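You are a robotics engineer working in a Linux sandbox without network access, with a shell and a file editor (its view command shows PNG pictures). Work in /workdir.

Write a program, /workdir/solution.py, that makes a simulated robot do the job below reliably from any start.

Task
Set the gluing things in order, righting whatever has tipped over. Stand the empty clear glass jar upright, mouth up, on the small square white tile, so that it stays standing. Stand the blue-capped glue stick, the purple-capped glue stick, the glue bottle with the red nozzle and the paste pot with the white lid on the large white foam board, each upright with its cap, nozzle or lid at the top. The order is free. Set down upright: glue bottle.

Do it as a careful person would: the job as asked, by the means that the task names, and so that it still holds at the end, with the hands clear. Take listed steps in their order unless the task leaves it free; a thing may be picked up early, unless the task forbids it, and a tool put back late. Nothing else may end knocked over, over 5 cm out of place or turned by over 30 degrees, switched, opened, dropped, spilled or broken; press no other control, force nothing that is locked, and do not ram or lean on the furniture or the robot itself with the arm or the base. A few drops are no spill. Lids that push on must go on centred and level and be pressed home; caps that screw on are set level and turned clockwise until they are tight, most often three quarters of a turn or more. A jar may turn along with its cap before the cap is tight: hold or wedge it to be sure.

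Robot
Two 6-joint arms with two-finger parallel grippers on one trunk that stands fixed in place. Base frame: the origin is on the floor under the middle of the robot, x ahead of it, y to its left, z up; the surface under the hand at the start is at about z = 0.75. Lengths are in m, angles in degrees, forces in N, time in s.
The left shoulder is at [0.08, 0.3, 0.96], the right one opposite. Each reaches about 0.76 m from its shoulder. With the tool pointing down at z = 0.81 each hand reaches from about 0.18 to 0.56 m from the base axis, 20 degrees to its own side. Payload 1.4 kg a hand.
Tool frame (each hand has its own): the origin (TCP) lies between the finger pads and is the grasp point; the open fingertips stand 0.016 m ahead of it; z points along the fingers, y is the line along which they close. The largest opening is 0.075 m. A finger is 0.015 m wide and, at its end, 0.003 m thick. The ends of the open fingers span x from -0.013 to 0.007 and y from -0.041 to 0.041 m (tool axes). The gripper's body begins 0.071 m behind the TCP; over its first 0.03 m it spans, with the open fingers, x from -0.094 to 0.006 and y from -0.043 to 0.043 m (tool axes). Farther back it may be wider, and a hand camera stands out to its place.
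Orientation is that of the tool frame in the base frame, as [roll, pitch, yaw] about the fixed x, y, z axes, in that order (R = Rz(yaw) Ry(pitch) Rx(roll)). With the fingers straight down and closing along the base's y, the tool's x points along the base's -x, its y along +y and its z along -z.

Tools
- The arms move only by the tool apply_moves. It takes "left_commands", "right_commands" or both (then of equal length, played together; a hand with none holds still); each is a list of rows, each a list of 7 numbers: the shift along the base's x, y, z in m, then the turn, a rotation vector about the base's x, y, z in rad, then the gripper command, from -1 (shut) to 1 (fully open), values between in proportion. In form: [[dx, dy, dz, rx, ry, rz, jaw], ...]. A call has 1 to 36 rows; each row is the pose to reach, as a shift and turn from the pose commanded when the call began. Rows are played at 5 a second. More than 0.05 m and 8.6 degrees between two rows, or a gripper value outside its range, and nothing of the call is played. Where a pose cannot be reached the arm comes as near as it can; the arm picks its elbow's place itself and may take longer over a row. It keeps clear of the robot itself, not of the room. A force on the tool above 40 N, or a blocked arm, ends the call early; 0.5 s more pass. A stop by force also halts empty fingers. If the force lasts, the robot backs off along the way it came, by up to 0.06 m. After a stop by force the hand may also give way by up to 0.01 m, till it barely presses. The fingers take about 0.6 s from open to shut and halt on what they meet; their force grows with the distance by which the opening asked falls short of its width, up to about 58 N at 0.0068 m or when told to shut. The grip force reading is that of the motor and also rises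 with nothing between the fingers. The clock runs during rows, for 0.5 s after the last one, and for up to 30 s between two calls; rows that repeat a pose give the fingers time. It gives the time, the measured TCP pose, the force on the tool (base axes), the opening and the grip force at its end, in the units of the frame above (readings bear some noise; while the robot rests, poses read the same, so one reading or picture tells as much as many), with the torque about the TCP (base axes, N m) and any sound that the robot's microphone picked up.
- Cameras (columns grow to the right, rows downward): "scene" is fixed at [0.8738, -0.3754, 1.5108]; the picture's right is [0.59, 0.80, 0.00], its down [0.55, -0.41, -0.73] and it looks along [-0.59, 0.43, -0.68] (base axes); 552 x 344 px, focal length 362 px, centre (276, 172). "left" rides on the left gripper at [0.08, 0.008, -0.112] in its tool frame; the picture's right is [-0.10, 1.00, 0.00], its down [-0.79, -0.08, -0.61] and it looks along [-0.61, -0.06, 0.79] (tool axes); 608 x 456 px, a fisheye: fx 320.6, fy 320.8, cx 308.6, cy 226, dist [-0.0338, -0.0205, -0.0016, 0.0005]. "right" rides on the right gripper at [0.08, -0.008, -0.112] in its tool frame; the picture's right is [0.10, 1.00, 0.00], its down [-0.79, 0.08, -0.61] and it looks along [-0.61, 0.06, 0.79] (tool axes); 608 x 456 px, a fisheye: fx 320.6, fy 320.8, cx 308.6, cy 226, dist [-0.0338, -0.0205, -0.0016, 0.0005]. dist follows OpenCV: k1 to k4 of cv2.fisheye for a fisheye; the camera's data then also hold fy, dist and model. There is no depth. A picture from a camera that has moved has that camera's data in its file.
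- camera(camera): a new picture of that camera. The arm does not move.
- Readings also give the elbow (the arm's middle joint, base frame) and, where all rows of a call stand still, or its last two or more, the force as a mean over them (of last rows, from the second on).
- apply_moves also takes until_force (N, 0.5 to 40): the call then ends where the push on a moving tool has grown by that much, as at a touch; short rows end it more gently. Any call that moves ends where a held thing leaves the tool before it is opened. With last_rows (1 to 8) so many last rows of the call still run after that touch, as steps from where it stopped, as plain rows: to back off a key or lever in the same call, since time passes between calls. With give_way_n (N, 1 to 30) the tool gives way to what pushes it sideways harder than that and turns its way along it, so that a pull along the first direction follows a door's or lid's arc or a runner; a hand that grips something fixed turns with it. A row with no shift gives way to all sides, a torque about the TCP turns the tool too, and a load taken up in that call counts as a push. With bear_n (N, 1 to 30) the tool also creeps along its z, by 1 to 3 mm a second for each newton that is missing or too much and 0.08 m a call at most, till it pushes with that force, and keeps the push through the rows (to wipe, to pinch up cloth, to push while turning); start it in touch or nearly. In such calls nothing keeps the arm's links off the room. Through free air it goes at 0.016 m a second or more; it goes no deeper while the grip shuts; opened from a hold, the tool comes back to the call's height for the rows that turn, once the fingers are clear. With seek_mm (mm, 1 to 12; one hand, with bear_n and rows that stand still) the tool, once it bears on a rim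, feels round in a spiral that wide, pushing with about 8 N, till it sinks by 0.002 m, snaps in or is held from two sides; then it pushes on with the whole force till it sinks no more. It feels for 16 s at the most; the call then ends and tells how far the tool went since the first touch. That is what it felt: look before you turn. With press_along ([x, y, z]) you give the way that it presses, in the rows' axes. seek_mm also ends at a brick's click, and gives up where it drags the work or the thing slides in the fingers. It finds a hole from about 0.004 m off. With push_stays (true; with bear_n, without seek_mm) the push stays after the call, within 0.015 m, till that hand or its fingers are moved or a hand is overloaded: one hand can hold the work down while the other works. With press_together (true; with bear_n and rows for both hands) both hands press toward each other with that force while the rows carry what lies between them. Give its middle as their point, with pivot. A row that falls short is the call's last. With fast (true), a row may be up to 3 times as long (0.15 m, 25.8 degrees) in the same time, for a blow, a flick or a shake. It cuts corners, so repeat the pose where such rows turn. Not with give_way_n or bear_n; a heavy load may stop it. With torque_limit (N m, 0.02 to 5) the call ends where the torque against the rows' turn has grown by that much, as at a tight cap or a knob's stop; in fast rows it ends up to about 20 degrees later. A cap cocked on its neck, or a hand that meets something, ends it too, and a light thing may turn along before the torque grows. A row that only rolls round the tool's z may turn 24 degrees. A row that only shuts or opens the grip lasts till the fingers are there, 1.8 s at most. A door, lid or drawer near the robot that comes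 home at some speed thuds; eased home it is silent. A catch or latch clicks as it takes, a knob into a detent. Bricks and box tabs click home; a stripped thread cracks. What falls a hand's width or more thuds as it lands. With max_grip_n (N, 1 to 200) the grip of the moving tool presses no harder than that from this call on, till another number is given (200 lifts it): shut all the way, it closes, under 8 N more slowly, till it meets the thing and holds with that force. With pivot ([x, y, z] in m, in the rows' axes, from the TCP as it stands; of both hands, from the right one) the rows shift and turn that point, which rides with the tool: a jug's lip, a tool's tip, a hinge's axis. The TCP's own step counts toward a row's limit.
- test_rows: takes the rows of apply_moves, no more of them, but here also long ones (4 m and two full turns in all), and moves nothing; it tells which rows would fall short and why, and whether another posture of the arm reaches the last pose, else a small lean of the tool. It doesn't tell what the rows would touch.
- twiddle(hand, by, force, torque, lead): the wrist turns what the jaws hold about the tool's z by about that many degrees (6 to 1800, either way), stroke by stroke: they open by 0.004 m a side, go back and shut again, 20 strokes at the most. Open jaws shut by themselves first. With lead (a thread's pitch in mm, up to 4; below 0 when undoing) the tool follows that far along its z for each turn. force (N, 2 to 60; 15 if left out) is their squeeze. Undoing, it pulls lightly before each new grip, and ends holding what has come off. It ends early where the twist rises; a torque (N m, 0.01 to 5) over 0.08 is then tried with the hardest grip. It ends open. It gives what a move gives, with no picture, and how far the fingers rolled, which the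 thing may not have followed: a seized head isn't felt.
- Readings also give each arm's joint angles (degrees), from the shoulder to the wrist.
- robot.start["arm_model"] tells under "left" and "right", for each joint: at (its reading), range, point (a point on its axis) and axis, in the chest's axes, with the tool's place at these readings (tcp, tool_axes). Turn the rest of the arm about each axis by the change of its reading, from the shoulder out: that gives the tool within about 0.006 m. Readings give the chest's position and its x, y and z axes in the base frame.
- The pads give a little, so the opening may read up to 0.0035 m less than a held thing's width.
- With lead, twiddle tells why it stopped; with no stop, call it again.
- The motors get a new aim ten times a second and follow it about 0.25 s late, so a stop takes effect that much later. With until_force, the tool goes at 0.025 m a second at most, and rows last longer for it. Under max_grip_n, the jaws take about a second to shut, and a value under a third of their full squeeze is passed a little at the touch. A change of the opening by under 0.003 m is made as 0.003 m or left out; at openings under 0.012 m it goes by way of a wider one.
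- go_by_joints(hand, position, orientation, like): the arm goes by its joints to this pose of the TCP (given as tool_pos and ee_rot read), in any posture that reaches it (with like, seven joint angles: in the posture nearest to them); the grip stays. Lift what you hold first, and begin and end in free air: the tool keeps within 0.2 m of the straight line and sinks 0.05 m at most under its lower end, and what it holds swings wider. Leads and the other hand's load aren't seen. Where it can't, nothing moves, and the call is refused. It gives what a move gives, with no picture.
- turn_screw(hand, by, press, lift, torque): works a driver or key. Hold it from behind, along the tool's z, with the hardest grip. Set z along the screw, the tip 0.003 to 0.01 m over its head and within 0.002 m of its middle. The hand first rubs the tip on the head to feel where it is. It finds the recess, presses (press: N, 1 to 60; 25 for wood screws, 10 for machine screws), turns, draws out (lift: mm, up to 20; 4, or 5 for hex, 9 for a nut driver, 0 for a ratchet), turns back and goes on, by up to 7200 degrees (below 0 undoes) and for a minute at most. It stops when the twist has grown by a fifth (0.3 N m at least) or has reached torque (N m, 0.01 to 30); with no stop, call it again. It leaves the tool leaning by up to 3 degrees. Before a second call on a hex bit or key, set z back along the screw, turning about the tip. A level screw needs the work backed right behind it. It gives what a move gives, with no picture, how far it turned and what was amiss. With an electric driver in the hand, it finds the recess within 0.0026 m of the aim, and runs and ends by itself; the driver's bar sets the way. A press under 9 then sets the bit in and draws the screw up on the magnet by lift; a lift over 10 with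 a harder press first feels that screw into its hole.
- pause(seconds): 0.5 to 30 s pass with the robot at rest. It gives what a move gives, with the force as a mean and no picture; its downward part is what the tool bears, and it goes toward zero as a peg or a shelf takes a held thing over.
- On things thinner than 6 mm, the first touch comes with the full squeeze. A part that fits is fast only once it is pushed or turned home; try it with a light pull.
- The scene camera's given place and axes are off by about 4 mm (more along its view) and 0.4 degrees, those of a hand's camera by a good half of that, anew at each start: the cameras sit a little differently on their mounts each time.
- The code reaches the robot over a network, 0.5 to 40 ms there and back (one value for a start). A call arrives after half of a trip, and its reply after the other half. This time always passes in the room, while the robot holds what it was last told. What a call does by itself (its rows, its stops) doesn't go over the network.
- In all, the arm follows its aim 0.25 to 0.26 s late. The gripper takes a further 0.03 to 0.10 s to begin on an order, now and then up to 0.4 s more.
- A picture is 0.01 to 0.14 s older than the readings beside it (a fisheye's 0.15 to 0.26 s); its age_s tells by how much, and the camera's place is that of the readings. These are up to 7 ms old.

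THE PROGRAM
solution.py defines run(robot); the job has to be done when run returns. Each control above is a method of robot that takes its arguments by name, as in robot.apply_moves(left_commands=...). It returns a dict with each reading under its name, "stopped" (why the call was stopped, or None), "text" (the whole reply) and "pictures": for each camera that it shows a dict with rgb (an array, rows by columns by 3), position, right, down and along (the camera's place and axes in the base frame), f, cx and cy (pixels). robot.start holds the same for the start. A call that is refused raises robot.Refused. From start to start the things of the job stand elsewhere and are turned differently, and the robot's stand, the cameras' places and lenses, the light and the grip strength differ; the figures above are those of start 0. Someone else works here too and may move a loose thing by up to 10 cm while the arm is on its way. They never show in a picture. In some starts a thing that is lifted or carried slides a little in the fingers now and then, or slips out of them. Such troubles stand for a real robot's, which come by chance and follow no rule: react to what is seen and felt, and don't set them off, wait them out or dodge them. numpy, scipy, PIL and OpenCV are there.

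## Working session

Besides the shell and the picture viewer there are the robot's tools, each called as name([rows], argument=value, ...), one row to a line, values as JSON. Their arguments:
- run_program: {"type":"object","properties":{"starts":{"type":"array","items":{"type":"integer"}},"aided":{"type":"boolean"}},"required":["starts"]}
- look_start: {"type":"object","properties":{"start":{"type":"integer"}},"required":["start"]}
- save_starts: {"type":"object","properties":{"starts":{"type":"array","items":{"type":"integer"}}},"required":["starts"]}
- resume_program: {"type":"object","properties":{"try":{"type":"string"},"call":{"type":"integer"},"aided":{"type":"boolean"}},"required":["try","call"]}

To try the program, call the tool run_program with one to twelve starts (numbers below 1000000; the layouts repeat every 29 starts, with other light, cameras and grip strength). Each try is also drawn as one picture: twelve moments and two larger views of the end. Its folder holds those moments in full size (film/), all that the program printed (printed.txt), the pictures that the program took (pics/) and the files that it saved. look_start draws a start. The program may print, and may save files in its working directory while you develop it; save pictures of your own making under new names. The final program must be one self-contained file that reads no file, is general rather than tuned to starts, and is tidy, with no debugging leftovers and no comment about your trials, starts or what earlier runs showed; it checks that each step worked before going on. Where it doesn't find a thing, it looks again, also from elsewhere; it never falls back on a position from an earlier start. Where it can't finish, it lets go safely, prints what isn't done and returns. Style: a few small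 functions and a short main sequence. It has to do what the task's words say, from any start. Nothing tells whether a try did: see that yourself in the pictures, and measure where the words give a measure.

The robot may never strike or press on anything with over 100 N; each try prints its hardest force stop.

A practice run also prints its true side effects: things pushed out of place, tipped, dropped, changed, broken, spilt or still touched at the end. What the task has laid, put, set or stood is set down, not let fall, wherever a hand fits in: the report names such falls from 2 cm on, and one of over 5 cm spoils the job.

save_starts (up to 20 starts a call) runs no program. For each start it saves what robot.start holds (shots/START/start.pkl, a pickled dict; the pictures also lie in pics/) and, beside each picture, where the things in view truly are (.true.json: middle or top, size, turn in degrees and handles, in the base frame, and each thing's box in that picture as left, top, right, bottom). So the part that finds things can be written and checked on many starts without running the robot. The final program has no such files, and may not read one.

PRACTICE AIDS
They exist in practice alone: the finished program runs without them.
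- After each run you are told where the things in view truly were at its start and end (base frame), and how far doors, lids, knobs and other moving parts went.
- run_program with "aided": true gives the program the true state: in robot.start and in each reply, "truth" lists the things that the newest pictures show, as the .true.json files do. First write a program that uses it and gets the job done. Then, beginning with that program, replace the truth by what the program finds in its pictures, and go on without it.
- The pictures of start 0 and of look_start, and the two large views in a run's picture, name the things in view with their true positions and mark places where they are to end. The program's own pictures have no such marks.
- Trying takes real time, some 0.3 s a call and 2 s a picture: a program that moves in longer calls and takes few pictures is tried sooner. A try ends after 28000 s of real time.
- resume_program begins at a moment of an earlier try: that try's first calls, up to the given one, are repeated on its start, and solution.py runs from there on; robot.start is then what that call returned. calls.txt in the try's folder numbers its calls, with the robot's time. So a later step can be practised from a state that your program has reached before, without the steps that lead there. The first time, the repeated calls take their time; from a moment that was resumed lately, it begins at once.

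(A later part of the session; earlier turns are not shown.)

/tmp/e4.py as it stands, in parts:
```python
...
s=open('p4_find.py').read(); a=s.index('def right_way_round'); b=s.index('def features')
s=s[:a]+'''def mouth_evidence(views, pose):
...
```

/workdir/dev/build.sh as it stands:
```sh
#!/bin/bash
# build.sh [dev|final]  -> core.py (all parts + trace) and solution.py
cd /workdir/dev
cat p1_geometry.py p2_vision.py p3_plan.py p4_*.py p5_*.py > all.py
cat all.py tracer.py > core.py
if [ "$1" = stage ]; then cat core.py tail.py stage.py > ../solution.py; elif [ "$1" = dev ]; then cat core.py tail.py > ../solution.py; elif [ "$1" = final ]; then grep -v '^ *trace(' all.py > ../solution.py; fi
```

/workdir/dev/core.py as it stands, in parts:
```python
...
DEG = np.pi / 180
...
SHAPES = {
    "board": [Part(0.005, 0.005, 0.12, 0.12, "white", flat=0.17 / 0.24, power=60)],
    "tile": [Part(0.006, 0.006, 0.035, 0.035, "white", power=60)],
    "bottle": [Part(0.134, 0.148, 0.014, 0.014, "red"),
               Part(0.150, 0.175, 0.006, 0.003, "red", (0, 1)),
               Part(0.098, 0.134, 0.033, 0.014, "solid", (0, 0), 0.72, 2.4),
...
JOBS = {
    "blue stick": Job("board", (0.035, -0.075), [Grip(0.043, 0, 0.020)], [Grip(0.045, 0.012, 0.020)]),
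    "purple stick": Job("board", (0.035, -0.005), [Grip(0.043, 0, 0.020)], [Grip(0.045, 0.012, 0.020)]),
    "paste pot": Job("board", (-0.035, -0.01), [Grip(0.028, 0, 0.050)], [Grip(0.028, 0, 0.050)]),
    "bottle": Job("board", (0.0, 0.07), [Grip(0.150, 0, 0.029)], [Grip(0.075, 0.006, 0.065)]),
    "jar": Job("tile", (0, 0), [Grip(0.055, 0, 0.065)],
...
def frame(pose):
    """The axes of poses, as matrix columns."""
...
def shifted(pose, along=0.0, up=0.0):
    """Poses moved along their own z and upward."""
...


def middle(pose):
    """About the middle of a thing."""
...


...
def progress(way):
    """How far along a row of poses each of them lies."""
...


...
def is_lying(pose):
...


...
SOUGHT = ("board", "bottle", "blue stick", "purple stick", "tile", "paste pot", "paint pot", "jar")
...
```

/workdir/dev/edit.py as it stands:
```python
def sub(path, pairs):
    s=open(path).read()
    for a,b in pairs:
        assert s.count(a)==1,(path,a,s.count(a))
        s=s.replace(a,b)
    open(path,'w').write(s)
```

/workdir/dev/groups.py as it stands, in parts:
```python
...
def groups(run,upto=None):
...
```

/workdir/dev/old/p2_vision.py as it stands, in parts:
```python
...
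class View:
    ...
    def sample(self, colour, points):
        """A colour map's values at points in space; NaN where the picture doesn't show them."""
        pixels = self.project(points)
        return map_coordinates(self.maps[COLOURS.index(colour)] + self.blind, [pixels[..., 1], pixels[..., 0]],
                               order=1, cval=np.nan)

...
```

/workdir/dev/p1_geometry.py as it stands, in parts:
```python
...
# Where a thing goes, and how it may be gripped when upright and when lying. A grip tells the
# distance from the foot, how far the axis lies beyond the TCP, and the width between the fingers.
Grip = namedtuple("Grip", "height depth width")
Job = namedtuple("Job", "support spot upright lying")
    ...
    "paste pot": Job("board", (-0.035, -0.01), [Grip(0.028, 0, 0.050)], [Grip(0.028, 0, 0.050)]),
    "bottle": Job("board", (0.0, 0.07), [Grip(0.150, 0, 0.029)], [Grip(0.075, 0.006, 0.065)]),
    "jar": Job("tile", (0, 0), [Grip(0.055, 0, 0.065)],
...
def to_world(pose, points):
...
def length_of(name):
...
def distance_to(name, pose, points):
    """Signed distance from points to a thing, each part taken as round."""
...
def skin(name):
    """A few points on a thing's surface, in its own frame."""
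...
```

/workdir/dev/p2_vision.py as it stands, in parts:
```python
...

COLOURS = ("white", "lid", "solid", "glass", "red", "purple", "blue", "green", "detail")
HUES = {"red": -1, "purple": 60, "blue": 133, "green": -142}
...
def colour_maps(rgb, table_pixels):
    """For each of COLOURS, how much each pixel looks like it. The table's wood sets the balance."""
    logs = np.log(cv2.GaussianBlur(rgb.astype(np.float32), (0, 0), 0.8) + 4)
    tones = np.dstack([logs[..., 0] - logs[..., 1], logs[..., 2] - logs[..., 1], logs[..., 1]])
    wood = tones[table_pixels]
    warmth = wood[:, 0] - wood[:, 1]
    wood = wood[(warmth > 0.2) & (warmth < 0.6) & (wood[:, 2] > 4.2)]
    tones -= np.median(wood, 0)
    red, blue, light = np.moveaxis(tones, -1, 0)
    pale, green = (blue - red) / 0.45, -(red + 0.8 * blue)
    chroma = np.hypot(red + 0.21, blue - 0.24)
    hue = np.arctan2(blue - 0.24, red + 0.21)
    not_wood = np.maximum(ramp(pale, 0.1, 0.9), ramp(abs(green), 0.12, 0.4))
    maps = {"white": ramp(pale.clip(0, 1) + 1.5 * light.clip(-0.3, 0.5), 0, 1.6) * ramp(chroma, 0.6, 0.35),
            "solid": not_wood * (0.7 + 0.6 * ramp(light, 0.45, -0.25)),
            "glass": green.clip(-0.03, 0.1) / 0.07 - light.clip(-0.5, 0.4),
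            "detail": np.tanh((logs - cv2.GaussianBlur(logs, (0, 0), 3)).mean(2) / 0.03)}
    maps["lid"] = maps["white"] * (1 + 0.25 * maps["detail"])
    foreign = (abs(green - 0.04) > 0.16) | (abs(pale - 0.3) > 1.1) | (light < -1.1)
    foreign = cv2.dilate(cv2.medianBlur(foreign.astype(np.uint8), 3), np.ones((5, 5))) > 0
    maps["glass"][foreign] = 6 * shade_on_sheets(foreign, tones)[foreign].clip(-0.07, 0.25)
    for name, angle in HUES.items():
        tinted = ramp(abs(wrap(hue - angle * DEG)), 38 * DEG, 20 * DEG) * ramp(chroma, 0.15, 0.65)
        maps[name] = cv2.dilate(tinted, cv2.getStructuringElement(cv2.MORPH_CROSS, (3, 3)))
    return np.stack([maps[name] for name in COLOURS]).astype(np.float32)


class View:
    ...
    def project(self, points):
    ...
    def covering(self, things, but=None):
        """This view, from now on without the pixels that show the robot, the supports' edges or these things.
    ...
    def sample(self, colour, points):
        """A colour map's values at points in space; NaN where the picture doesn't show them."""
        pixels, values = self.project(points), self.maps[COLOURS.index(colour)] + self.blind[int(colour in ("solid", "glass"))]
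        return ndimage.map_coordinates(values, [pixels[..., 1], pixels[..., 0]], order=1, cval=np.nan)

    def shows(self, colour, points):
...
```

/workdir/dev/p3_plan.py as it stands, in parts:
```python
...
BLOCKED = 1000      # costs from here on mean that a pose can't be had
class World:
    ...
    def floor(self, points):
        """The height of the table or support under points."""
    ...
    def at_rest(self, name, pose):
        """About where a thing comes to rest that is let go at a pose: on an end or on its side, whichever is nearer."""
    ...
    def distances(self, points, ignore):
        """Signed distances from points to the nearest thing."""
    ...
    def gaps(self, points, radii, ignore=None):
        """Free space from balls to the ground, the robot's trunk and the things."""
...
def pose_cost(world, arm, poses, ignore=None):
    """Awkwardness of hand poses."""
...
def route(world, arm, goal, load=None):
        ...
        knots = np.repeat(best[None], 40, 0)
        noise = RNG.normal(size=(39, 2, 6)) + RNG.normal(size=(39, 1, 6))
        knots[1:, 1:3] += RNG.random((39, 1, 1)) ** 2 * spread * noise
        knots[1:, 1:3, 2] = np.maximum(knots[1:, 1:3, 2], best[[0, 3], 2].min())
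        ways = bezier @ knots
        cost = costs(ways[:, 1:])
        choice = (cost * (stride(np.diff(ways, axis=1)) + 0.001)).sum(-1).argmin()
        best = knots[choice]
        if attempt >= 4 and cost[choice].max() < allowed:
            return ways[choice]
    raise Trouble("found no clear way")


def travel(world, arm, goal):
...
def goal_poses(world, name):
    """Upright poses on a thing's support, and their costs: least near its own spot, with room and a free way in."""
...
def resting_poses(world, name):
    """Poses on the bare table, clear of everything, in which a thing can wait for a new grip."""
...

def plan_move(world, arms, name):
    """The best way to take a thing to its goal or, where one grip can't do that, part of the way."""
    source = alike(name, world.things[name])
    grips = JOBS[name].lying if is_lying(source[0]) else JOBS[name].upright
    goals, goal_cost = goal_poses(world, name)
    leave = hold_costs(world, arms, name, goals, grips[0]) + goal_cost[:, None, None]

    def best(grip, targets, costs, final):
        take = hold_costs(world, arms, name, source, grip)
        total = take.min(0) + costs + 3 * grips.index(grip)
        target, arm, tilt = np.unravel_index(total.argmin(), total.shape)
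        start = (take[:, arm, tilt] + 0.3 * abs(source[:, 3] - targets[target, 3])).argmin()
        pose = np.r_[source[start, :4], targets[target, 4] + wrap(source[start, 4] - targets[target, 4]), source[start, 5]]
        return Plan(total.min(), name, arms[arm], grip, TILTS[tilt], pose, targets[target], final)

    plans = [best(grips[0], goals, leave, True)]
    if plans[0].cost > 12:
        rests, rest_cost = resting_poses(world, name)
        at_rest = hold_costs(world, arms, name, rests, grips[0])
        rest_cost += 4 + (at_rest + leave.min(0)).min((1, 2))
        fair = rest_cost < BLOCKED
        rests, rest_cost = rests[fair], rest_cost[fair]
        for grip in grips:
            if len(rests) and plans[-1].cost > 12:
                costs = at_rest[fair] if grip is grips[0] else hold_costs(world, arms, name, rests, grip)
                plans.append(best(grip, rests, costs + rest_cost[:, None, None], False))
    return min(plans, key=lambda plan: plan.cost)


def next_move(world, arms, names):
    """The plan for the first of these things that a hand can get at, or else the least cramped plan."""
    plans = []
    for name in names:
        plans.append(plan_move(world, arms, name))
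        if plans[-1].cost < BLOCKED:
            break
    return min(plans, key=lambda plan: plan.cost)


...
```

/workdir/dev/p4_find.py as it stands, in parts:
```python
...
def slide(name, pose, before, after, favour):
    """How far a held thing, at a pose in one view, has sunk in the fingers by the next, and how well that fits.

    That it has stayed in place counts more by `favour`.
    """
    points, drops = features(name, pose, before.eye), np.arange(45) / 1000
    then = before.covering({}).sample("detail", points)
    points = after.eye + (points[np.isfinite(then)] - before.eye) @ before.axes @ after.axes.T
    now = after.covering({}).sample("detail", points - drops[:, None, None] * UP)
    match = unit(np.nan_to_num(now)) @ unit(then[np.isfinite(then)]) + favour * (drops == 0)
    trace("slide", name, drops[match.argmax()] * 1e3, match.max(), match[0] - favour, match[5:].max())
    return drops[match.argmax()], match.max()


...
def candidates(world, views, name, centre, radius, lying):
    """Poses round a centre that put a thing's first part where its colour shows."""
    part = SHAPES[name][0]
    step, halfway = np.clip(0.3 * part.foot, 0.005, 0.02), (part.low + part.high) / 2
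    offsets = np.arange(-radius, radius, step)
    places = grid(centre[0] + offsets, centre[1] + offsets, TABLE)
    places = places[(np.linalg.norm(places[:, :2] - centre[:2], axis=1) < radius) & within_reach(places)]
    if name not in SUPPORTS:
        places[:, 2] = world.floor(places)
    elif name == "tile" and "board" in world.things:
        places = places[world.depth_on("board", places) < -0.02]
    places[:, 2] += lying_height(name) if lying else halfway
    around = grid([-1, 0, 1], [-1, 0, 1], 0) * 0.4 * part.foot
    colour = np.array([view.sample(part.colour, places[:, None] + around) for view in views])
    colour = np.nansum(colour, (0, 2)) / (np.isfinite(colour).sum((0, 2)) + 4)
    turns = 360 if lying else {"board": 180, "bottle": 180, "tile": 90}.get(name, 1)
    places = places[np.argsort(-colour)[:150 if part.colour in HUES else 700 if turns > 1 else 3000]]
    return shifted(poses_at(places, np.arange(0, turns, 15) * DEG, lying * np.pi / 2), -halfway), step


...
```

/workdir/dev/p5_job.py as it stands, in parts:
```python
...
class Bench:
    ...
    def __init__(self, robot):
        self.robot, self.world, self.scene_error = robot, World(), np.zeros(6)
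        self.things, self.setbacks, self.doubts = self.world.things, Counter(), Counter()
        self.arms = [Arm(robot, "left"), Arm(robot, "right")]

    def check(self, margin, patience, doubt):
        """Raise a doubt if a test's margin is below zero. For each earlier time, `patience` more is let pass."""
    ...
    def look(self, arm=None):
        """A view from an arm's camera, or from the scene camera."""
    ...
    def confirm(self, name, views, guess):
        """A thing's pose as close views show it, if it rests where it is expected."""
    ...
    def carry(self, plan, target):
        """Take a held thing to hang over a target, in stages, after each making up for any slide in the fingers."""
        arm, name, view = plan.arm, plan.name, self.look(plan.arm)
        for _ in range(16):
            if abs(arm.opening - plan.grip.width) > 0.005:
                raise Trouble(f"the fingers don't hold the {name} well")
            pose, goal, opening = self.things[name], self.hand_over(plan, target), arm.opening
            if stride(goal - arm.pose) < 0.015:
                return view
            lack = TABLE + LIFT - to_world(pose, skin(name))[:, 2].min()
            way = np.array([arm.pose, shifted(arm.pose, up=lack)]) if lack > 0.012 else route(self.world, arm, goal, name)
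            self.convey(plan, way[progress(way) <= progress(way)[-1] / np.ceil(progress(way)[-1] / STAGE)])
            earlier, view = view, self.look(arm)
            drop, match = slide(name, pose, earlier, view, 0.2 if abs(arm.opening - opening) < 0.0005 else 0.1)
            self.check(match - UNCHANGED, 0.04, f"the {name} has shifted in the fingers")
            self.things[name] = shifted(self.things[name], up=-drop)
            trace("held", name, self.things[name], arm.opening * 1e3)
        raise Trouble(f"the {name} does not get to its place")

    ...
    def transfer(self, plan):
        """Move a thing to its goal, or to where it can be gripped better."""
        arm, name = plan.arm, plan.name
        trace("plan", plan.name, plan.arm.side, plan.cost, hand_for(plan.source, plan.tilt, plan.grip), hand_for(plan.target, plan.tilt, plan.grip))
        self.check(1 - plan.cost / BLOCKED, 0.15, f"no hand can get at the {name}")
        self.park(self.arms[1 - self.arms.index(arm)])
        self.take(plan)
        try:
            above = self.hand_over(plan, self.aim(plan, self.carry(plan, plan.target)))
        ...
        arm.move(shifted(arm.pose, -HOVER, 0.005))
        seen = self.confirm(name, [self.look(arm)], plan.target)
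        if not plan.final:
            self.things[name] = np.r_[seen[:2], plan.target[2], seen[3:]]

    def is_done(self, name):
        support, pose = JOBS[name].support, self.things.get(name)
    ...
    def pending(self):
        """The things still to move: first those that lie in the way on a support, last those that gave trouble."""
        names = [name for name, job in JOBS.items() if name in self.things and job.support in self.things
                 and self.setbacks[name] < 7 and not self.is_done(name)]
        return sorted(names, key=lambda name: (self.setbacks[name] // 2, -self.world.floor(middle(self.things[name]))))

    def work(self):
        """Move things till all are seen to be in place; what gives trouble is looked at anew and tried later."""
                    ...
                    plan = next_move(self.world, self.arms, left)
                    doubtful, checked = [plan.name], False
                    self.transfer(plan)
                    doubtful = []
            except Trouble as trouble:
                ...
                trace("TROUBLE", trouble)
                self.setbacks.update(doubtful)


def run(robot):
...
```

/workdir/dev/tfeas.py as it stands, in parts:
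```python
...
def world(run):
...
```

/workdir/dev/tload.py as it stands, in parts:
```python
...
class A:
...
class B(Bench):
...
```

```bash
cd /workdir/dev; cat > /tmp/e2.py <<'E'
from edit import sub
sub('p2_vision.py',[
('COLOURS = ("white", "lid", "solid", "glass", "red", "purple", "blue", "green", "detail")','COLOURS = ("solid", "glass", "print", "white", "lid", "red", "purple", "blue", "green", "detail")'),
('''    maps["lid"] = maps["white"] * (1 + 0.25 * maps["detail"])
''','''    maps["lid"] = maps["white"] * (1 + 0.25 * maps["detail"])
    maps["print"] = maps["solid"] * cv2.GaussianBlur(abs(maps["detail"]), (0, 0), 2)
'''),
('''        pixels, values = self.project(points), self.maps[COLOURS.index(colour)] + self.blind[int(colour in ("solid", "glass"))]
''','''        pixels = self.project(points)
        values = self.maps[COLOURS.index(colour)] + self.blind[int(colour in ("solid", "glass", "print"))]
'''),
])
sub('p4_find.py',[
('''    """Poses round a centre that put a thing's first part where its colour shows."""
    part = SHAPES[name][0]
''','''    """Poses round a centre that put a thing's most telling part where its colour shows."""
    part = SHAPES[name][-1]._replace(colour="print") if name == "paste pot" else SHAPES[name][0]
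'''),
('150 if part.colour in HUES else 700 if turns > 1 else 3000','150 if part.colour in HUES else 1000 if turns > 1 else 5000'),
])
E
PYTHONPATH=. python /tmp/e2.py; ./build.sh; cat > trank.py <<'E'
"""trank.py RUN upto : rank of the true place among the candidates"""
from groups import *
seen=set(); out=[]
for L,b,g,T in groups(sys.argv[1],int(sys.argv[2])):
    for n in list(JOBS)+['tile']:
        key=(n,tuple(np.round(T[n][:2],2)))
        if key in seen or not any(np.isfinite(v.covering({}).sample('solid',middle(T[n])[None])).all() for v in g if v.arm): continue
        seen.add(key); th={k:v for k,v in b.things.items() if g[0].i>10 or SOUGHT.index(k)<SOUGHT.index(n)}; keep=b.world.things; b.world.things=th
        V=[v.covering(th,but=n) for v in g]; ly=int(is_lying(T[n])); P,st=candidates(b.world,V,n,np.array([.4,0]),.6,ly); b.world.things=keep
        e=np.linalg.norm((shifted(P,0.04)-shifted(T[n],0.04))[:,:2],axis=1)+0.02*np.linalg.norm(frame(P)[...,2]-frame(T[n])[:,2],axis=1); per=24 if ly else {'bottle':12,'tile':6}.get(n,1)
        ok=np.flatnonzero(e<st+0.004*ly+0.002); out.append('%s%s:%s/%d'%(n[:4],'L'*ly,ok[0]//per if len(ok) else 'NONE',len(P)//per))
print(sys.argv[1],' '.join(out))
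E
(for r in 016_start2 016_start5 016_start9 018_start29 018_start30 018_start31 015_start20 015_start24; do python trank.py $r 60; done; python trank.py 018_start32 300) > /tmp/o0 2>&1 & (for r in 016_start12 016_start23 015_start27 018_start33 018_start34 018_start36 015_start21 015_start22 015_start25;  do python trank.py $r 60; done) > /tmp/o1 2>&1; wait; cat /tmp/o0 /tmp/o1 | cut -c1-220
```

```text
016_start2 blue:0/150 purp:0/150 past:30/5000 bott:0/150 jarL:4/1000 tile:0/1000
016_start5 blue:0/150 purp:0/150 past:147/5000 bott:0/150 jarL:25/1000 tile:1/1000
016_start9 blue:0/150 purp:0/150 past:70/5000 bott:0/150 jarL:0/1000 tile:3/1000
018_start29 blue:0/150 purp:0/150 past:27/5000 bott:0/150 jarL:7/1000 tile:1/1000
018_start30 blue:0/150 purp:0/150 past:159/5000 bott:3/150 jarL:9/1000 tile:0/1000
018_start31 blue:0/150 purp:0/150 past:34/5000 bott:0/150 jarL:33/1000 tile:0/1000
015_start20 blue:0/150 purp:0/150 past:205/5000 bott:0/150 jarL:28/1000 tile:1/1000
015_start24 blue:0/150 purp:0/150 past:9/5000 bott:0/150 jarL:12/1000 tile:4/1000
018_start32 blue:0/150 purp:0/150 past:20/5000 bott:0/150 jarL:0/1000 tile:0/1000 blue:0/150 purp:0/150 past:54/5000 bott:0/150 bott:0/150 jarL:44/1000
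016_start12 blue:0/150 purp:0/150 past:4/5000 bott:0/150 jarL:32/1000 tile:0/1000
016_start23 blue:1/150 purp:2/150 past:117/5000 bott:0/150 jarL:3/1000 tile:0/1000
015_start27 blue:0/150 purp:0/150 past:116/5000 bott:0/150 jarL:24/1000 tile:1/1000
018_start33 blue:0/150 purp:0/150 past:40/5000 bott:0/150 jarL:1/1000 tile:1/1000
018_start34 blue:0/150 purp:0/150 past:135/5000 bott:0/150 jarL:4/1000 tile:0/1000
018_start36 blue:0/150 purp:0/150 past:216/5000 bott:0/150 jarL:26/1000 tile:1/1000
015_start21 blue:0/150 purp:0/150 past:203/5000 bott:2/150 jarL:13/1000 tile:1/1000
015_start22 blue:0/150 purp:0/150 past:185/5000 bott:0/150 jarL:0/1000 tile:1/1000
015_start25 blue:0/150 purp:0/150 past:47/5000 bott:0/150 jarL:20/1000 tile:1/1000
```

```bash
cd /workdir/dev; python story.py 015_start20 372 392 | grep -v settle | cut -c1-150; python story.py 015_start21 158 166 | grep -v settle | cut -c1-150; cd ../runs; grep -h " slide " 01[689]*/trace.txt | awk '{n=NF; print $3, $(n-1), $n}' | python3 -c "
import sys,numpy as np,collections
R=collections.defaultdict(list)
for l in sys.stdin:
    a=l.split(); R[a[0]].append((float(a[1]),float(a[2])))
for k,v in R.items():
    v=np.array(v); print(k,len(v),'stay lowest',np.sort(v[:,0])[:6].round(2),'other-stay highest',np.sort(v[:,1]-v[:,0])[-6:].round(2))"
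```

```text
373       TRUE paste pot [0.34, 0.021, 0.775] yaw -90.0 tilt 0 foot 0.75
373 grip paste pot 0.0498
376       TRUE paste pot [0.338, 0.017, 0.78] yaw -92.0 tilt 3 foot 0.753
377       TRUE paste pot [0.341, 0.02, 0.783] yaw -92.0 tilt 2 foot 0.757
379 slide paste pot 27 0.4981 0.04058 0.4981
379 held paste pot (0.3423 0.0235 0.7612 h-15.0 t0.1 l-0) 46.2
380       TRUE paste pot [0.34, 0.019, 0.812] yaw -92.0 tilt 2 foot 0.785
382 slide paste pot 0 0.9694 0.8694 0.2206
382 held paste pot (0.3422 0.0225 0.7891 h-15.0 t0.1 l-0) 46.2
383       TRUE paste pot [0.285, -0.212, 0.824] yaw -91.0 tilt 1 foot 0.798
384       TRUE paste pot [0.289, -0.212, 0.822] yaw -91.0 tilt 1 foot 0.796
385       TRUE paste pot [0.288, -0.213, 0.821] yaw -91.0 tilt 1 foot 0.795
387 slide paste pot 0 0.7504 0.6504 0.2341
387 held paste pot (0.2909 -0.2130 0.7954 h-14.9 t0.2 l0) 46.2
387 sight board (0.3305 -0.1764 0.7500 h0.1 t0.0 l-0) (0.3323 -0.1794 0.7485 h-0.1 t0.0 l-0) 0.6863
388       TRUE paste pot [0.289, -0.219, 0.819] yaw -91.0 tilt 2 foot 0.793
390       TRUE paste pot [0.289, -0.218, 0.79] yaw -92.0 tilt 2 foot 0.764
391       TRUE paste pot [0.288, -0.219, 0.785] yaw -92.0 tilt 2 foot 0.759
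391 lower [ -1.36  -1.19 -34.8 ]
392       TRUE paste pot [0.289, -0.218, 0.782] yaw -91.0 tilt 2 foot 0.756
392 lower [ -0.55   0.08 -38.25]
158       TRUE paste pot [0.347, -0.039, 0.823] yaw -120.0 tilt 4 foot 0.795
159       TRUE paste pot [0.348, -0.038, 0.82] yaw -120.0 tilt 4 foot 0.793
160       TRUE paste pot [0.344, -0.043, 0.813] yaw -120.0 tilt 3 foot 0.787
161       TRUE paste pot [0.345, -0.041, 0.815] yaw -120.0 tilt 3 foot 0.788
162       TRUE paste pot [0.346, -0.04, 0.815] yaw -120.0 tilt 3 foot 0.788
164 slide paste pot 5 0.4999 0.07006 0.4999
164 held paste pot (0.3456 -0.0394 0.7886 h-15.0 t0.1 l-0) 49.5
164 sight board (0.3804 -0.0294 0.7500 h0.2 t0.0 l0) (0.3828 -0.0254 0.7499 h0.1 t-0.0 l0) 0.7714
165       TRUE paste pot [0.349, -0.036, 0.821] yaw -120.0 tilt 3 foot 0.794
166       TRUE paste pot [0.35, -0.036, 0.794] yaw -120.0 tilt 3 foot 0.767
blue 55 stay lowest [0.14 0.28 0.3  0.62 0.62 0.62] other-stay highest [-0.15 -0.13 -0.03  0.03  0.06  0.25]
purple 53 stay lowest [0.45 0.5  0.64 0.65 0.69 0.69] other-stay highest [-0.3  -0.29 -0.28 -0.21 -0.13 -0.06]
paste 56 stay lowest [0. 0. 0. 0. 0. 0.] other-stay highest [0.   0.   0.   0.   0.05 0.18]
bottle 44 stay lowest [0.43 0.51 0.52 0.74 0.74 0.75] other-stay highest [-0.42 -0.41 -0.39 -0.34 -0.26 -0.11]
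jar 164 stay lowest [0.12 0.13 0.18 0.22 0.22 0.22] other-stay highest [0.   0.   0.02 0.02 0.04 0.24]
```

```bash
cd /workdir/dev; cat > /tmp/e3.py <<'E'
from edit import sub
sub('p1_geometry.py',[
('''# distance from the foot, how far the axis lies beyond the TCP, and the width between the fingers.
Grip = namedtuple("Grip", "height depth width")''','''# distance from the foot, how far the axis lies beyond the TCP, and the width between the fingers.
Grip = namedtuple("Grip", "height depth width leeway", defaults=[0.005])'''),
('[Grip(0.075, 0.006, 0.065)]','[Grip(0.075, 0.006, 0.054, 0.016)]'),
])
sub('p4_find.py',[('np.arange(45) / 1000','np.arange(36) / 1000'),('else 5000','else 3000')])
sub('p3_plan.py',[
('''def plan_move(world, arms, name):
    """The best way to take a thing to its goal or, where one grip can't do that, part of the way."""
''','''def plan_move(world, arms, name, away_from=None):
    """The best way to take a thing to its goal or, where one grip can't do that, part of the way.

    With `away_from`, the thing is only set aside, to make room at that other thing.
    """
'''),
('''    plans = [best(grips[0], goals, leave, True)]
    if plans[0].cost > 12:
        rests, rest_cost = resting_poses(world, name)
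''','''    plans = [best(grips[0], goals, leave + (np.inf if away_from else 0), True)]
    if plans[0].cost > 12:
        rests, rest_cost = resting_poses(world, name)
        if away_from:
            rest_cost += BLOCKED * (np.linalg.norm(rests[:, :3] - middle(world.things[away_from]), axis=1) < 0.2)
'''),
('''def next_move(world, arms, names):
    """The plan for the first of these things that a hand can get at, or else the least cramped plan."""
    plans = []
    for name in names:
        plans.append(plan_move(world, arms, name))
        if plans[-1].cost < BLOCKED:
            break
    return min(plans, key=lambda plan: plan.cost)
''','''def moves(world, arms, names):
    """Plans for these things in turn, each followed by plans that set aside the finished things close to it."""
    for name in names:
        yield plan_move(world, arms, name)
        apart = {other: distance_to(other, world.things[other], middle(world.things[name]))
                 for other in JOBS if other in world.things and other not in names}
        for other in sorted(apart, key=apart.get):
            if apart[other] < 0.11:
                yield plan_move(world, arms, other, away_from=name)


def next_move(world, arms, names):
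    """The first of the moves for these things that a hand can make, or else the least cramped one."""
    cramped = []
    for plan in moves(world, arms, names):
        if plan.cost < BLOCKED:
            return plan
        cramped.append(plan)
    return min(cramped, key=lambda plan: plan.cost)
'''),
])
sub('p5_job.py',[
('''        self.things, self.setbacks, self.doubts = self.world.things, Counter(), Counter()
''','''        self.things, self.order, self.setbacks, self.doubts = self.world.things, list(JOBS), Counter(), Counter()
'''),
('plan.grip.width) > 0.005:','plan.grip.width) > plan.grip.leeway:'),
('''        seen = self.confirm(name, [self.look(arm)], plan.target)
        if not plan.final:
            self.things[name] = np.r_[seen[:2], plan.target[2], seen[3:]]
''','''        seen = self.confirm(name, [self.look(arm)], plan.target)
        self.check(0.014 - np.linalg.norm(seen[:2] - plan.target[:2]), 0, f"the {name} has come down off its place")
        if not plan.final:
            self.things[name] = np.r_[seen[:2], plan.target[2], seen[3:]]
'''),
('''        """The things still to move: first those that lie in the way on a support, last those that gave trouble."""
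        names = [name for name, job in JOBS.items() if name in self.things and job.support in self.things
                 and self.setbacks[name] < 7 and not self.is_done(name)]
        return sorted(names, key=lambda name: (self.setbacks[name] // 2, -self.world.floor(middle(self.things[name]))))
''','''        """The things still to move, in their order, but first those that lie in the way on a support."""
        names = [name for name in self.order if name in self.things and JOBS[name].support in self.things
                 and self.setbacks[name] < 7 and not self.is_done(name)]
        return sorted(names, key=lambda name: -self.world.floor(middle(self.things[name])))

    def put_off(self, names):
        self.order.sort(key=lambda name: name in names)
'''),
('''                    doubtful, checked = [plan.name], False
''','''                    doubtful, checked = [plan.name], False
                    self.put_off(set(doubtful) - set(left))
'''),
('''                self.setbacks.update(doubtful)
''','''                self.setbacks.update(doubtful)
                self.put_off([name for name in doubtful if self.setbacks[name] % 2 == 0])
'''),
])
E
PYTHONPATH=. python /tmp/e3.py; ./build.sh final; cat > tblock.py <<'E'
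"""tblock.py RUN n : ideal arms; a thing falls on or near the board while the ones before it stand there"""
import sys; N=int(sys.argv[2]); sys.argv[2]='0'
exec(open('tload.py').read().split("for t in range(int")[0])
B.review=lambda s,n:None; B.park=lambda s,a:setattr(a,'pose',A(a.side).pose)
import builtins
for t in range(N):
    w.things.update(th0); bb=B(w); bb.order=list(JOBS); k=rng.integers(1,4); n=list(JOBS)[k]
    for m in list(JOBS)[:k]: w.things[m]=goal_poses(w,m)[0][11]
    for _ in range(500):
        c=goal_poses(w,n)[0][11]; c[:2]+=rng.normal(size=2)*0.04; c[3:5]=rng.uniform(-3.14,3.14),np.pi/2; q=w.at_rest(n,shifted(c,-length_of(n)/2)); pts=to_world(q,skin(n))
        if w.distances(pts,n).min()>0.002 and pts[:,0].min()>w.things['board'][0]-0.09: w.things[n]=q; break
    hist=[]; tr=bb.transfer
    def transfer(p): hist.append('%s%s%.0f'%(p.name[:4],'' if p.final else '~',p.cost)); tr(p)
    bb.transfer=transfer; core.print=lambda s:hist.append('['+s[21:45]+']'); t0=time.time(); bb.work()
    print(run,n,d(q),'OK' if all(map(bb.is_done,JOBS)) else 'FAIL','%.0fs'%(time.time()-t0),' '.join(hist)[:230],flush=True)
E
timeout 560 python tblock.py 018_start29 9 > /tmp/o0 2>&1 & timeout 560 python tblock.py 018_start36 9 > /tmp/o1 2>&1; wait; cat /tmp/o0 /tmp/o1 | cut -c4-330
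```

```text
_start29 bottle (0.375 -0.045 0.774 h-84 t90 l0) OK 16s bott~13 bott4 jar~13 jar4
_start29 purple stick (0.451 -0.173 0.765 h123 t90 l0) OK 23s purp~17 purp6 past4 bott2 jar~13 jar4
_start29 bottle (0.437 -0.202 0.779 h134 t90 l0) OK 24s past~16 bott8 jar~13 jar4 past5
_start29 bottle (0.320 -0.145 0.779 h-20 t90 l0) OK 74s jar~13 jar4 past~1187 [no hand can get at the p] past~1187 [no hand can get at the p] past~1187 bott~13 bott4 past5
_start29 bottle (0.407 -0.093 0.779 h128 t90 l0) OK 13s bott5 jar~13 jar4
_start29 paste pot (0.431 -0.252 0.781 h-147 t90 l0) FAIL 37s past~19 [found no clear way.] past9 [found no clear way.] past9 [found no clear way.] past9 [found no clear way.] past9 [found no clear way.] past9 [found no clear way.] past9 [found no clear way.] bott2 jar~13 jar4
_start29 bottle (0.492 -0.181 0.774 h116 t90 l0) OK 13s bott5 jar~13 jar4
_start29 paste pot (0.429 -0.165 0.781 h-165 t90 l0) OK 29s purp~13 past9 bott2 jar~13 jar4 purp5
_start29 bottle (0.493 -0.122 0.774 h-169 t90 l0) OK 17s bott~16 bott4 jar~13 jar4
_start36 paste pot (0.262 -0.139 0.781 h-35 t90 l0) OK 21s past~18 past10 bott5 jar~14 jar4
_start36 purple stick (0.342 -0.151 0.765 h-158 t90 l0) OK 35s purp~22 [found no clear way.] purp~15 purp6 past5 bott1 jar~14 jar4
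_start36 bottle (0.359 -0.062 0.779 h124 t90 l0) OK 11s bott7 jar~14 jar4
_start36 bottle (0.406 0.006 0.774 h-92 t90 l0) OK 18s bott~13 bott4 jar~14 jar4
_start36 paste pot (0.293 -0.123 0.781 h-79 t90 l0) OK 14s past12 bott5 jar~14 jar4
_start36 purple stick (0.390 -0.142 0.765 h157 t90 l0) OK 24s purp12 past5 bott1 jar~14 jar4
_start36 purple stick (0.388 -0.125 0.765 h155 t90 l0) OK 15s purp12 past5 bott1 jar~14 jar4
_start36 purple stick (0.380 -0.140 0.765 h162 t90 l0) OK 23s purp13 past5 bott1 jar~14 jar4
_start36 paste pot (0.287 -0.157 0.781 h28 t90 l0) OK 22s past~19 past11 bott1 jar~14 jar4
```

```bash
cd /workdir/dev; cat > /tmp/patch_tb.py <<'E'
s=open('tblock.py').read()
s=s.replace("import builtins\n","""_route=core.route; cnt=[0]
def route(w,arm,goal,load=None):
    try: return _route(w,arm,goal,load)
    except Trouble:
        cnt[0]+=1; pickle.dump((w,arm.side,arm.pose,goal,load),open('/tmp/route_%s_%d_%d.pkl'%(run,t,min(cnt[0]%1000,2)),'wb')); raise
core.route=route
""").replace("    w.things.update(th0); bb=B(w);","    cnt[0]=0; w.things.update(th0); bb=B(w);").replace("for m in list(JOBS)[:k]:","for m in list(JOBS)[:k]+['jar']:")
open('tblock.py','w').write(s)
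E
python /tmp/patch_tb.py; (timeout 280 python tblock.py 018_start29 16;timeout 280 python tblock.py 018_start30 16) > /tmp/o0 2>&1 & (timeout 280 python tblock.py 018_start36 16; timeout 280 python tblock.py 018_start34 16) > /tmp/o1 2>&1; wait; cat /tmp/o0 /tmp/o1 | grep -c OK;  cat /tmp/o0 /tmp/o1 | grep -e FAIL -e '\[' -e Error | cut -c4-230; ls /tmp/route_*
```

```text
48ls: cannot access '/tmp/route_*': No such file or directory
```

```bash
cd /workdir/dev; cat > tblock2.py <<'E'
import sys; sys.argv=['x','018_start29','0']
exec(open('tblock.py').read().split("for t in range(N)")[0]); t=0
w.things.update(th0); bb=B(w)
for m in list(JOBS)[:2]: w.things[m]=goal_poses(w,m)[0][11]
n='paste pot'; w.things[n]=np.array([0.431,-0.252,0.781,-147*DEG,np.pi/2,0]); core.TRACE_TO=print
print({k:d(v) for k,v in w.things.items()})
for k in range(3):
    try: bb.transfer(plan_move(w,bb.arms,n))
    except Trouble as e: print(e,d(bb.plan.arm.pose),d(w.things[n]),d(bb.plan.target))
    print('top',bb.top)
    if bb.is_done(n): break
E
python tblock2.py | cut -c1-330; ls /tmp/route_*
```

```text
{'board': '(0.382 -0.196 0.750 h0 t0 l0)', 'bottle': '(0.501 -0.012 0.750 h188 t0 l0)', 'blue stick': '(0.417 -0.271 0.755 h0 t0 l0)', 'purple stick': '(0.417 -0.201 0.755 h0 t0 l0)', 'tile': '(0.345 0.174 0.750 h9 t0 l0)', 'paste pot': '(0.431 -0.252 0.781 h-147 t90 l0)', 'paint pot': '(0.430 0.223 0.750 h3 t0 l0)', 'jar': '(0.
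plan paste pot right 18.52 (0.4075 -0.2672 0.7810 h33.0 t135.0 l5) (0.5016 -0.4169 0.7760 h15.0 t135.0 l0)
held paste pot (0.4294 -0.2543 0.8161 h32.7 t-90.2 l5) 50
found no clear way (0.406 -0.270 0.817 h33 t135 l5) (0.429 -0.254 0.816 h33 t-90 l5) (0.529 -0.410 0.776 h15 t-90 l0)
top 0.040000000000000036
plan paste pot right 8.806 (0.4058 -0.2694 0.8160 h32.7 t124.8 l5) (0.3415 -0.1960 0.7830 h90.0 t215.0 l0)
held paste pot (0.3847 -0.5453 0.8095 h25.1 t-76.3 l4) 50
held paste pot (0.3576 -0.4048 0.8120 h48.0 t-55.3 l3) 50
held paste pot (0.3166 -0.2880 0.8038 h74.9 t-32.8 l1) 50
held paste pot (0.3412 -0.1954 0.7945 h90.0 t0.3 l0) 50
top 0.0460000519432775
/tmp/route_018_start29_0_1.pkl
```

```bash
cd /workdir/dev; cat > /tmp/e4.py <<'E'
from edit import sub
sub('p3_plan.py',[
('''        if attempt >= 4 and cost[choice].max() < allowed:
            return ways[choice]
''','''        if attempt >= 4 and cost[choice].max() < allowed:
            return ways[choice]
        if attempt == 10:
            spread[2] = 0.2
'''),
])
E
PYTHONPATH=. python /tmp/e4.py; ./build.sh; cat > troute2.py <<'E'
import sys; sys.argv=['x','018_start29','0']
exec(open('tblock.py').read().split("for t in range(N)")[0])
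w,side,pose,goal,load=pickle.load(open('/tmp/route_018_start29_0_1.pkl','rb')); a=A(side); a.pose=pose
held=(to_world(w.things[load],skin(load))-pose[:3])@frame(pose); print(w.gaps(to_world(np.array([pose,goal]),held),0,load).min(-1),pose_cost(w,a,np.array([pose,goal]),load))
for k in range(8):
    try: way=_route(w,a,goal,load); print('ok',(way[:,2].max()-pose[2]).round(3),progress(way)[-1].round(2),w.gaps(to_world(way,held),0,load).min().round(4))
    except Trouble: print('fail')
E
python troute2.py
```

```text
[0.00743491 0.045     ] [1.33486872 0.05117559]
ok 0.094 0.62 0.0055
ok 0.273 0.83 0.0058
ok 0.002 0.69 0.0062
ok 0.098 0.51 0.0054
fail
ok 0.0 0.76 0.0074
fail
fail
```

```bash
cd /workdir/dev; sed -i 's/spread\[2\] = 0.2$/spread[2] = 0.12/' p3_plan.py; ./build.sh final; python -m pyflakes ../solution.py 2>&1 | head; python -c "
import ast;ast.parse(open('/workdir/solution.py').read())"; awk 'length>125' ../solution.py; wc -l ../solution.py
```

```text
python3.13: No module named pyflakes
1314 ../solution.py
```

run_program(starts=[38,39,40,41])

```text
start 38: the program ran to its end; ended at 901 s after 412 calls; force stops 0; side effects: none; picture: runs/020_start38/film.png
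truly, at the start (base frame, m): rinsing jar middle [0.491, 0.218, 0.782], turned -89.0 degrees; drip tile middle [0.258, -0.026, 0.753], turned -175.0 degrees; white glue bottle middle [0.438, -0.011, 0.837], turned 86.0 degrees; foam base board top [0.33, -0.203, 0.755], turned -90.0 degrees; glue stick middle [0.48, -0.243, 0.791], turned -90.0 degrees; glue stick middle [0.5, -0.153, 0.791], turned -90.0 degrees; paste pot middle [0.34, -0.003, 0.775], turned -90.0 degrees; glue stick cap middle [0.48, -0.243, 0.822], turned -90.0 degrees; paint pot lid middle [0.38, 0.217, 0.797], turned -90.0 degrees; paint pot middle [0.38, 0.217, 0.775], turned -90.0 degrees; blue glue stick knob middle [0.48, -0.243, 0.756], turned to -0.0 degrees (shut 0.0, open 720.0); foam base board middle [0.33, -0.203, 0.752], turned -90.0 degrees; paper swim ring middle [0.53, -0.285, 0.75], its own corners [[0.519, -0.274, 0.75], [0.519, -0.296, 0.75], [0.541, -0.296, 0.75], [0.541, -0.274, 0.75]], 100% lying open; glue stick cap middle [0.5, -0.153, 0.822], turned -90.0 degrees; paper swim ring middle [0.535, -0.215, 0.75], its own corners [[0.524, -0.204, 0.75], [0.524, -0.226, 0.75], [0.546, -0.226, 0.75], [0.546, -0.204, 0.75]], 100% lying open; purple glue stick knob middle [0.5, -0.153, 0.756], turned to -0.0 degrees (shut 0.0, open 720.0)
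truly, at the end (base frame, m): rinsing jar middle [0.258, -0.029, 0.8], turned 159.0 degrees; drip tile middle [0.258, -0.026, 0.753], turned -175.0 degrees; white glue bottle middle [0.327, -0.133, 0.842], turned 143.0 degrees; foam base board top [0.331, -0.203, 0.755], turned -90.0 degrees; glue stick middle [0.366, -0.278, 0.796], turned -105.0 degrees; glue stick middle [0.366, -0.206, 0.796], turned -90.0 degrees; paste pot middle [0.29, -0.204, 0.78], turned -105.0 degrees; glue stick cap middle [0.366, -0.278, 0.827], turned -105.0 degrees; blue glue stick knob middle [0.366, -0.278, 0.761], turned to 0.1 degrees (shut 0.0, open 720.0); glue stick cap middle [0.366, -0.206, 0.827], turned -90.0 degrees; paste pot lid middle [0.29, -0.204, 0.802], turned -105.0 degrees; paint pot lid middle [0.38, 0.217, 0.797], turned -90.0 degrees; paint pot middle [0.38, 0.217, 0.775], turned -90.0 degrees; purple glue stick knob middle [0.366, -0.206, 0.761], turned to 0.2 degrees (shut 0.0, open 720.0); foam base board middle [0.331, -0.203, 0.752], turned -90.0 degrees
truly, parts that move: blue glue stick knob turns from 0 (shut) to 720 (open) degrees: -0 at the start, -0 to 0.1 on the way, 0.1 at the end; purple glue stick knob turns from 0 (shut) to 720 (open) degrees: -0 at the start, -0 to 0.2 on the way, 0.2 at the end; black binder clip jaw turns from 0 (shut) to 38 (open) degrees: -0 at the start, -0 to -0 on the way, -0 at the end; black binder clip upper wire turns from 0 (shut) to 160 (open) degrees: -0 at the start, -0 to -0 on the way, -0 at the end; black binder clip lower wire turns from 0 (shut) to 160 (open) degrees: -0 at the start, -0 to -0 on the way, -0 at the end; hot glue rod slides from 0 (shut) to 45 (open) mm: 0 at the start, 0 to 0 on the way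, 0 at the end; glue gun switch slides from 0 (shut) to 8 (open) mm: 0 at the start, 0 to 0 on the way, 0 at the end
Looking again, since the paste pot is not seen in its place.
Looking again, since stopped in row 6 (left hand): the held thing left the tool; the commanded pose is now the measured one.
Looking again, since the jar has come down off its place.
All things stand in their places.

start 39: the program ran to its end; ended at 666 s after 335 calls; force stops 0; side effects: none; picture: runs/020_start39/film.png
truly, at the start (base frame, m): rinsing jar middle [0.541, 0.351, 0.782], turned -89.0 degrees; drip tile middle [0.389, 0.256, 0.753], turned 77.0 degrees; white glue bottle middle [0.504, 0.1, 0.837], turned 129.0 degrees; foam base board top [0.38, -0.07, 0.755], turned -90.0 degrees; glue stick middle [0.53, -0.11, 0.791], turned -90.0 degrees; glue stick middle [0.55, -0.02, 0.791], turned -90.0 degrees; paste pot middle [0.39, 0.13, 0.775], turned -90.0 degrees; paper swim ring middle [0.58, -0.285, 0.75], its own corners [[0.569, -0.274, 0.75], [0.569, -0.296, 0.75], [0.591, -0.296, 0.75], [0.591, -0.274, 0.75]], 100% lying open; glue stick cap middle [0.53, -0.11, 0.822], turned -90.0 degrees; paper swim ring middle [0.585, -0.215, 0.75], its own corners [[0.574, -0.204, 0.75], [0.574, -0.226, 0.75], [0.596, -0.226, 0.75], [0.596, -0.204, 0.75]], 100% lying open; blue glue stick knob middle [0.53, -0.11, 0.756], turned to -0.0 degrees (shut 0.0, open 720.0); foam base board middle [0.38, -0.07, 0.752], turned -90.0 degrees; paint pot lid middle [0.43, 0.35, 0.797], turned -90.0 degrees; wooden parasol stand middle [0.65, -0.245, 0.763], turned -90.0 degrees; paint pot middle [0.43, 0.35, 0.775], turned -90.0 degrees; glue stick cap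 middle [0.55, -0.02, 0.822], turned -90.0 degrees
truly, at the end (base frame, m): rinsing jar middle [0.39, 0.256, 0.8], turned -30.0 degrees; drip tile middle [0.389, 0.256, 0.753], turned 77.0 degrees; white glue bottle middle [0.382, -0.001, 0.842], turned 153.0 degrees; foam base board top [0.381, -0.07, 0.755], turned -90.0 degrees; glue stick middle [0.416, -0.143, 0.796], turned -164.0 degrees; glue stick middle [0.415, -0.075, 0.796], turned -30.0 degrees; paste pot middle [0.346, -0.083, 0.78], turned -90.0 degrees; paint pot lid middle [0.43, 0.35, 0.797], turned -90.0 degrees; paint pot middle [0.43, 0.35, 0.775], turned -90.0 degrees
truly, parts that move: blue glue stick knob turns from 0 (shut) to 720 (open) degrees: -0 at the start, -0 to -0 on the way, -0 at the end; purple glue stick knob turns from 0 (shut) to 720 (open) degrees: -0 at the start, -0 to -0 on the way, 0 at the end; black binder clip jaw turns from 0 (shut) to 38 (open) degrees: -0 at the start, -0 to -0 on the way, -0 at the end; black binder clip upper wire turns from 0 (shut) to 160 (open) degrees: -0 at the start, -0 to -0 on the way, -0 at the end
All things stand in their places.

start 40: the program ran to its end; ended at 629 s after 322 calls; force stops 0; side effects: none; picture: runs/020_start40/film.png
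truly, at the start (base frame, m): rinsing jar middle [0.541, 0.208, 0.782], turned -89.0 degrees; drip tile middle [0.321, 0.207, 0.753], turned -159.0 degrees; white glue bottle middle [0.472, -0.001, 0.837], turned 52.0 degrees; foam base board top [0.38, -0.213, 0.755], turned -90.0 degrees; glue stick middle [0.53, -0.253, 0.791], turned -90.0 degrees; glue stick middle [0.55, -0.163, 0.791], turned -90.0 degrees; paste pot middle [0.39, -0.013, 0.775], turned -90.0 degrees; paint pot lid middle [0.43, 0.207, 0.797], turned -90.0 degrees; glue stick cap middle [0.53, -0.253, 0.822], turned -90.0 degrees; paint pot middle [0.43, 0.207, 0.775], turned -90.0 degrees; foam base board middle [0.38, -0.213, 0.752], turned -90.0 degrees; blue glue stick knob middle [0.53, -0.253, 0.756], turned to -0.0 degrees (shut 0.0, open 720.0); glue stick cap middle [0.55, -0.163, 0.822], turned -90.0 degrees; paper swim ring middle [0.58, -0.285, 0.75], its own corners [[0.569, -0.274, 0.75], [0.569, -0.296, 0.75], [0.591, -0.296, 0.75], [0.591, -0.274, 0.75]], 100% lying open; purple glue stick knob middle [0.55, -0.163, 0.756], turned to -0.0 degrees (shut 0.0, open 720.0); paper swim ring middle [0.585, -0.215, 0.75], its own corners [[0.574, -0.204, 0.75], [0.574, -0.226, 0.75], [0.596, -0.226, 0.75], [0.596, -0.204, 0.75]], 100% lying open
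truly, at the end (base frame, m): rinsing jar middle [0.324, 0.21, 0.8], turned 0.0 degrees; drip tile middle [0.321, 0.207, 0.753], turned -160.0 degrees; white glue bottle middle [0.384, -0.148, 0.842], turned 28.0 degrees; foam base board top [0.381, -0.213, 0.755], turned -90.0 degrees; glue stick middle [0.415, -0.293, 0.796], turned -46.0 degrees; glue stick middle [0.417, -0.216, 0.796], turned -90.0 degrees; paste pot middle [0.35, -0.222, 0.78], turned -113.0 degrees; glue stick cap middle [0.415, -0.293, 0.827], turned -46.0 degrees; blue glue stick knob middle [0.415, -0.293, 0.761], turned to 0.3 degrees (shut 0.0, open 720.0); paste pot lid middle [0.35, -0.222, 0.802], turned -113.0 degrees; glue stick cap middle [0.417, -0.216, 0.827], turned -90.0 degrees; paint pot lid middle [0.43, 0.207, 0.797], turned -90.0 degrees; foam base board middle [0.381, -0.213, 0.752], turned -90.0 degrees; purple glue stick knob middle [0.417, -0.216, 0.761], turned to -0.0 degrees (shut 0.0, open 720.0)
truly, parts that move: blue glue stick knob turns from 0 (shut) to 720 (open) degrees: -0 at the start, -0 to 0.3 on the way, 0.3 at the end; purple glue stick knob turns from 0 (shut) to 720 (open) degrees: -0 at the start, -0 to -0 on the way, -0 at the end; black binder clip jaw turns from 0 (shut) to 38 (open) degrees: -0 at the start, -0 to -0 on the way, -0 at the end; black binder clip upper wire turns from 0 (shut) to 160 (open) degrees: -0 at the start, -0 to -0 on the way, -0 at the end; black binder clip lower wire turns from 0 (shut) to 160 (open) degrees: -0 at the start, -0 to -0 on the way, -0 at the end
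All things stand in their places.

start 41: the program ran to its end; ended at 645 s after 335 calls; force stops 0; side effects: none; picture: runs/020_start41/film.png
truly, at the start (base frame, m): rinsing jar middle [0.541, 0.198, 0.782], turned -89.0 degrees; drip tile middle [0.327, 0.18, 0.753], turned 136.0 degrees; white glue bottle middle [0.467, 0.071, 0.837], turned -169.0 degrees; foam base board top [0.38, -0.223, 0.755], turned -90.0 degrees; glue stick middle [0.53, -0.263, 0.791], turned -90.0 degrees; glue stick middle [0.55, -0.173, 0.791], turned -90.0 degrees; paste pot middle [0.39, -0.023, 0.775], turned -90.0 degrees; paint pot lid middle [0.43, 0.197, 0.797], turned -90.0 degrees; glue stick cap middle [0.53, -0.263, 0.822], turned -90.0 degrees; foam base board middle [0.38, -0.223, 0.752], turned -90.0 degrees; paint pot middle [0.43, 0.197, 0.775], turned -90.0 degrees; blue glue stick knob middle [0.53, -0.263, 0.756], turned to -0.0 degrees (shut 0.0, open 720.0); glue stick cap middle [0.55, -0.173, 0.822], turned -90.0 degrees; paper swim ring middle [0.58, -0.335, 0.75], its own corners [[0.569, -0.324, 0.75], [0.569, -0.346, 0.75], [0.591, -0.346, 0.75], [0.591, -0.324, 0.75]], 100% lying open; paper swim ring middle [0.585, -0.265, 0.75], its own corners [[0.574, -0.254, 0.75], [0.574, -0.276, 0.75], [0.596, -0.276, 0.75], [0.596, -0.254, 0.75]], 100% lying open; purple glue stick knob middle [0.55, -0.173, 0.756], turned to -0.0 degrees (shut 0.0, open 720.0)
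truly, at the end (base frame, m): rinsing jar middle [0.327, 0.178, 0.8], turned -5.0 degrees; drip tile middle [0.327, 0.18, 0.753], turned 136.0 degrees; white glue bottle middle [0.384, -0.156, 0.842], turned -155.0 degrees; foam base board top [0.381, -0.223, 0.755], turned -90.0 degrees; glue stick middle [0.416, -0.298, 0.796], turned -58.0 degrees; glue stick middle [0.415, -0.231, 0.796], turned -91.0 degrees; paste pot middle [0.351, -0.233, 0.78], turned -90.0 degrees; glue stick cap middle [0.416, -0.298, 0.827], turned -58.0 degrees; blue glue stick knob middle [0.416, -0.298, 0.761], turned to 0.0 degrees (shut 0.0, open 720.0); paste pot lid middle [0.351, -0.233, 0.802], turned -90.0 degrees; glue stick cap middle [0.415, -0.231, 0.827], turned -91.0 degrees; purple glue stick knob middle [0.415, -0.231, 0.761], turned to -0.0 degrees (shut 0.0, open 720.0); foam base board middle [0.381, -0.223, 0.752], turned -90.0 degrees
truly, parts that move: blue glue stick knob turns from 0 (shut) to 720 (open) degrees: -0 at the start, -0 to -0 on the way, 0 at the end; purple glue stick knob turns from 0 (shut) to 720 (open) degrees: -0 at the start, -0 to -0 on the way, -0 at the end; black binder clip jaw turns from 0 (shut) to 38 (open) degrees: -0 at the start, -0 to -0 on the way, -0 at the end; black binder clip upper wire turns from 0 (shut) to 160 (open) degrees: -0 at the start, -0 to -0 on the way, -0 at the end; black binder clip lower wire turns from 0 (shut) to 160 (open) degrees: -0 at the start, -0 to -0 on the way, -0 at the end
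All things stand in their places.
```

```bash
cd /workdir/dev; cp ../solution.py old/final_020.py; ./build.sh dev
```

```text
(no output)
```

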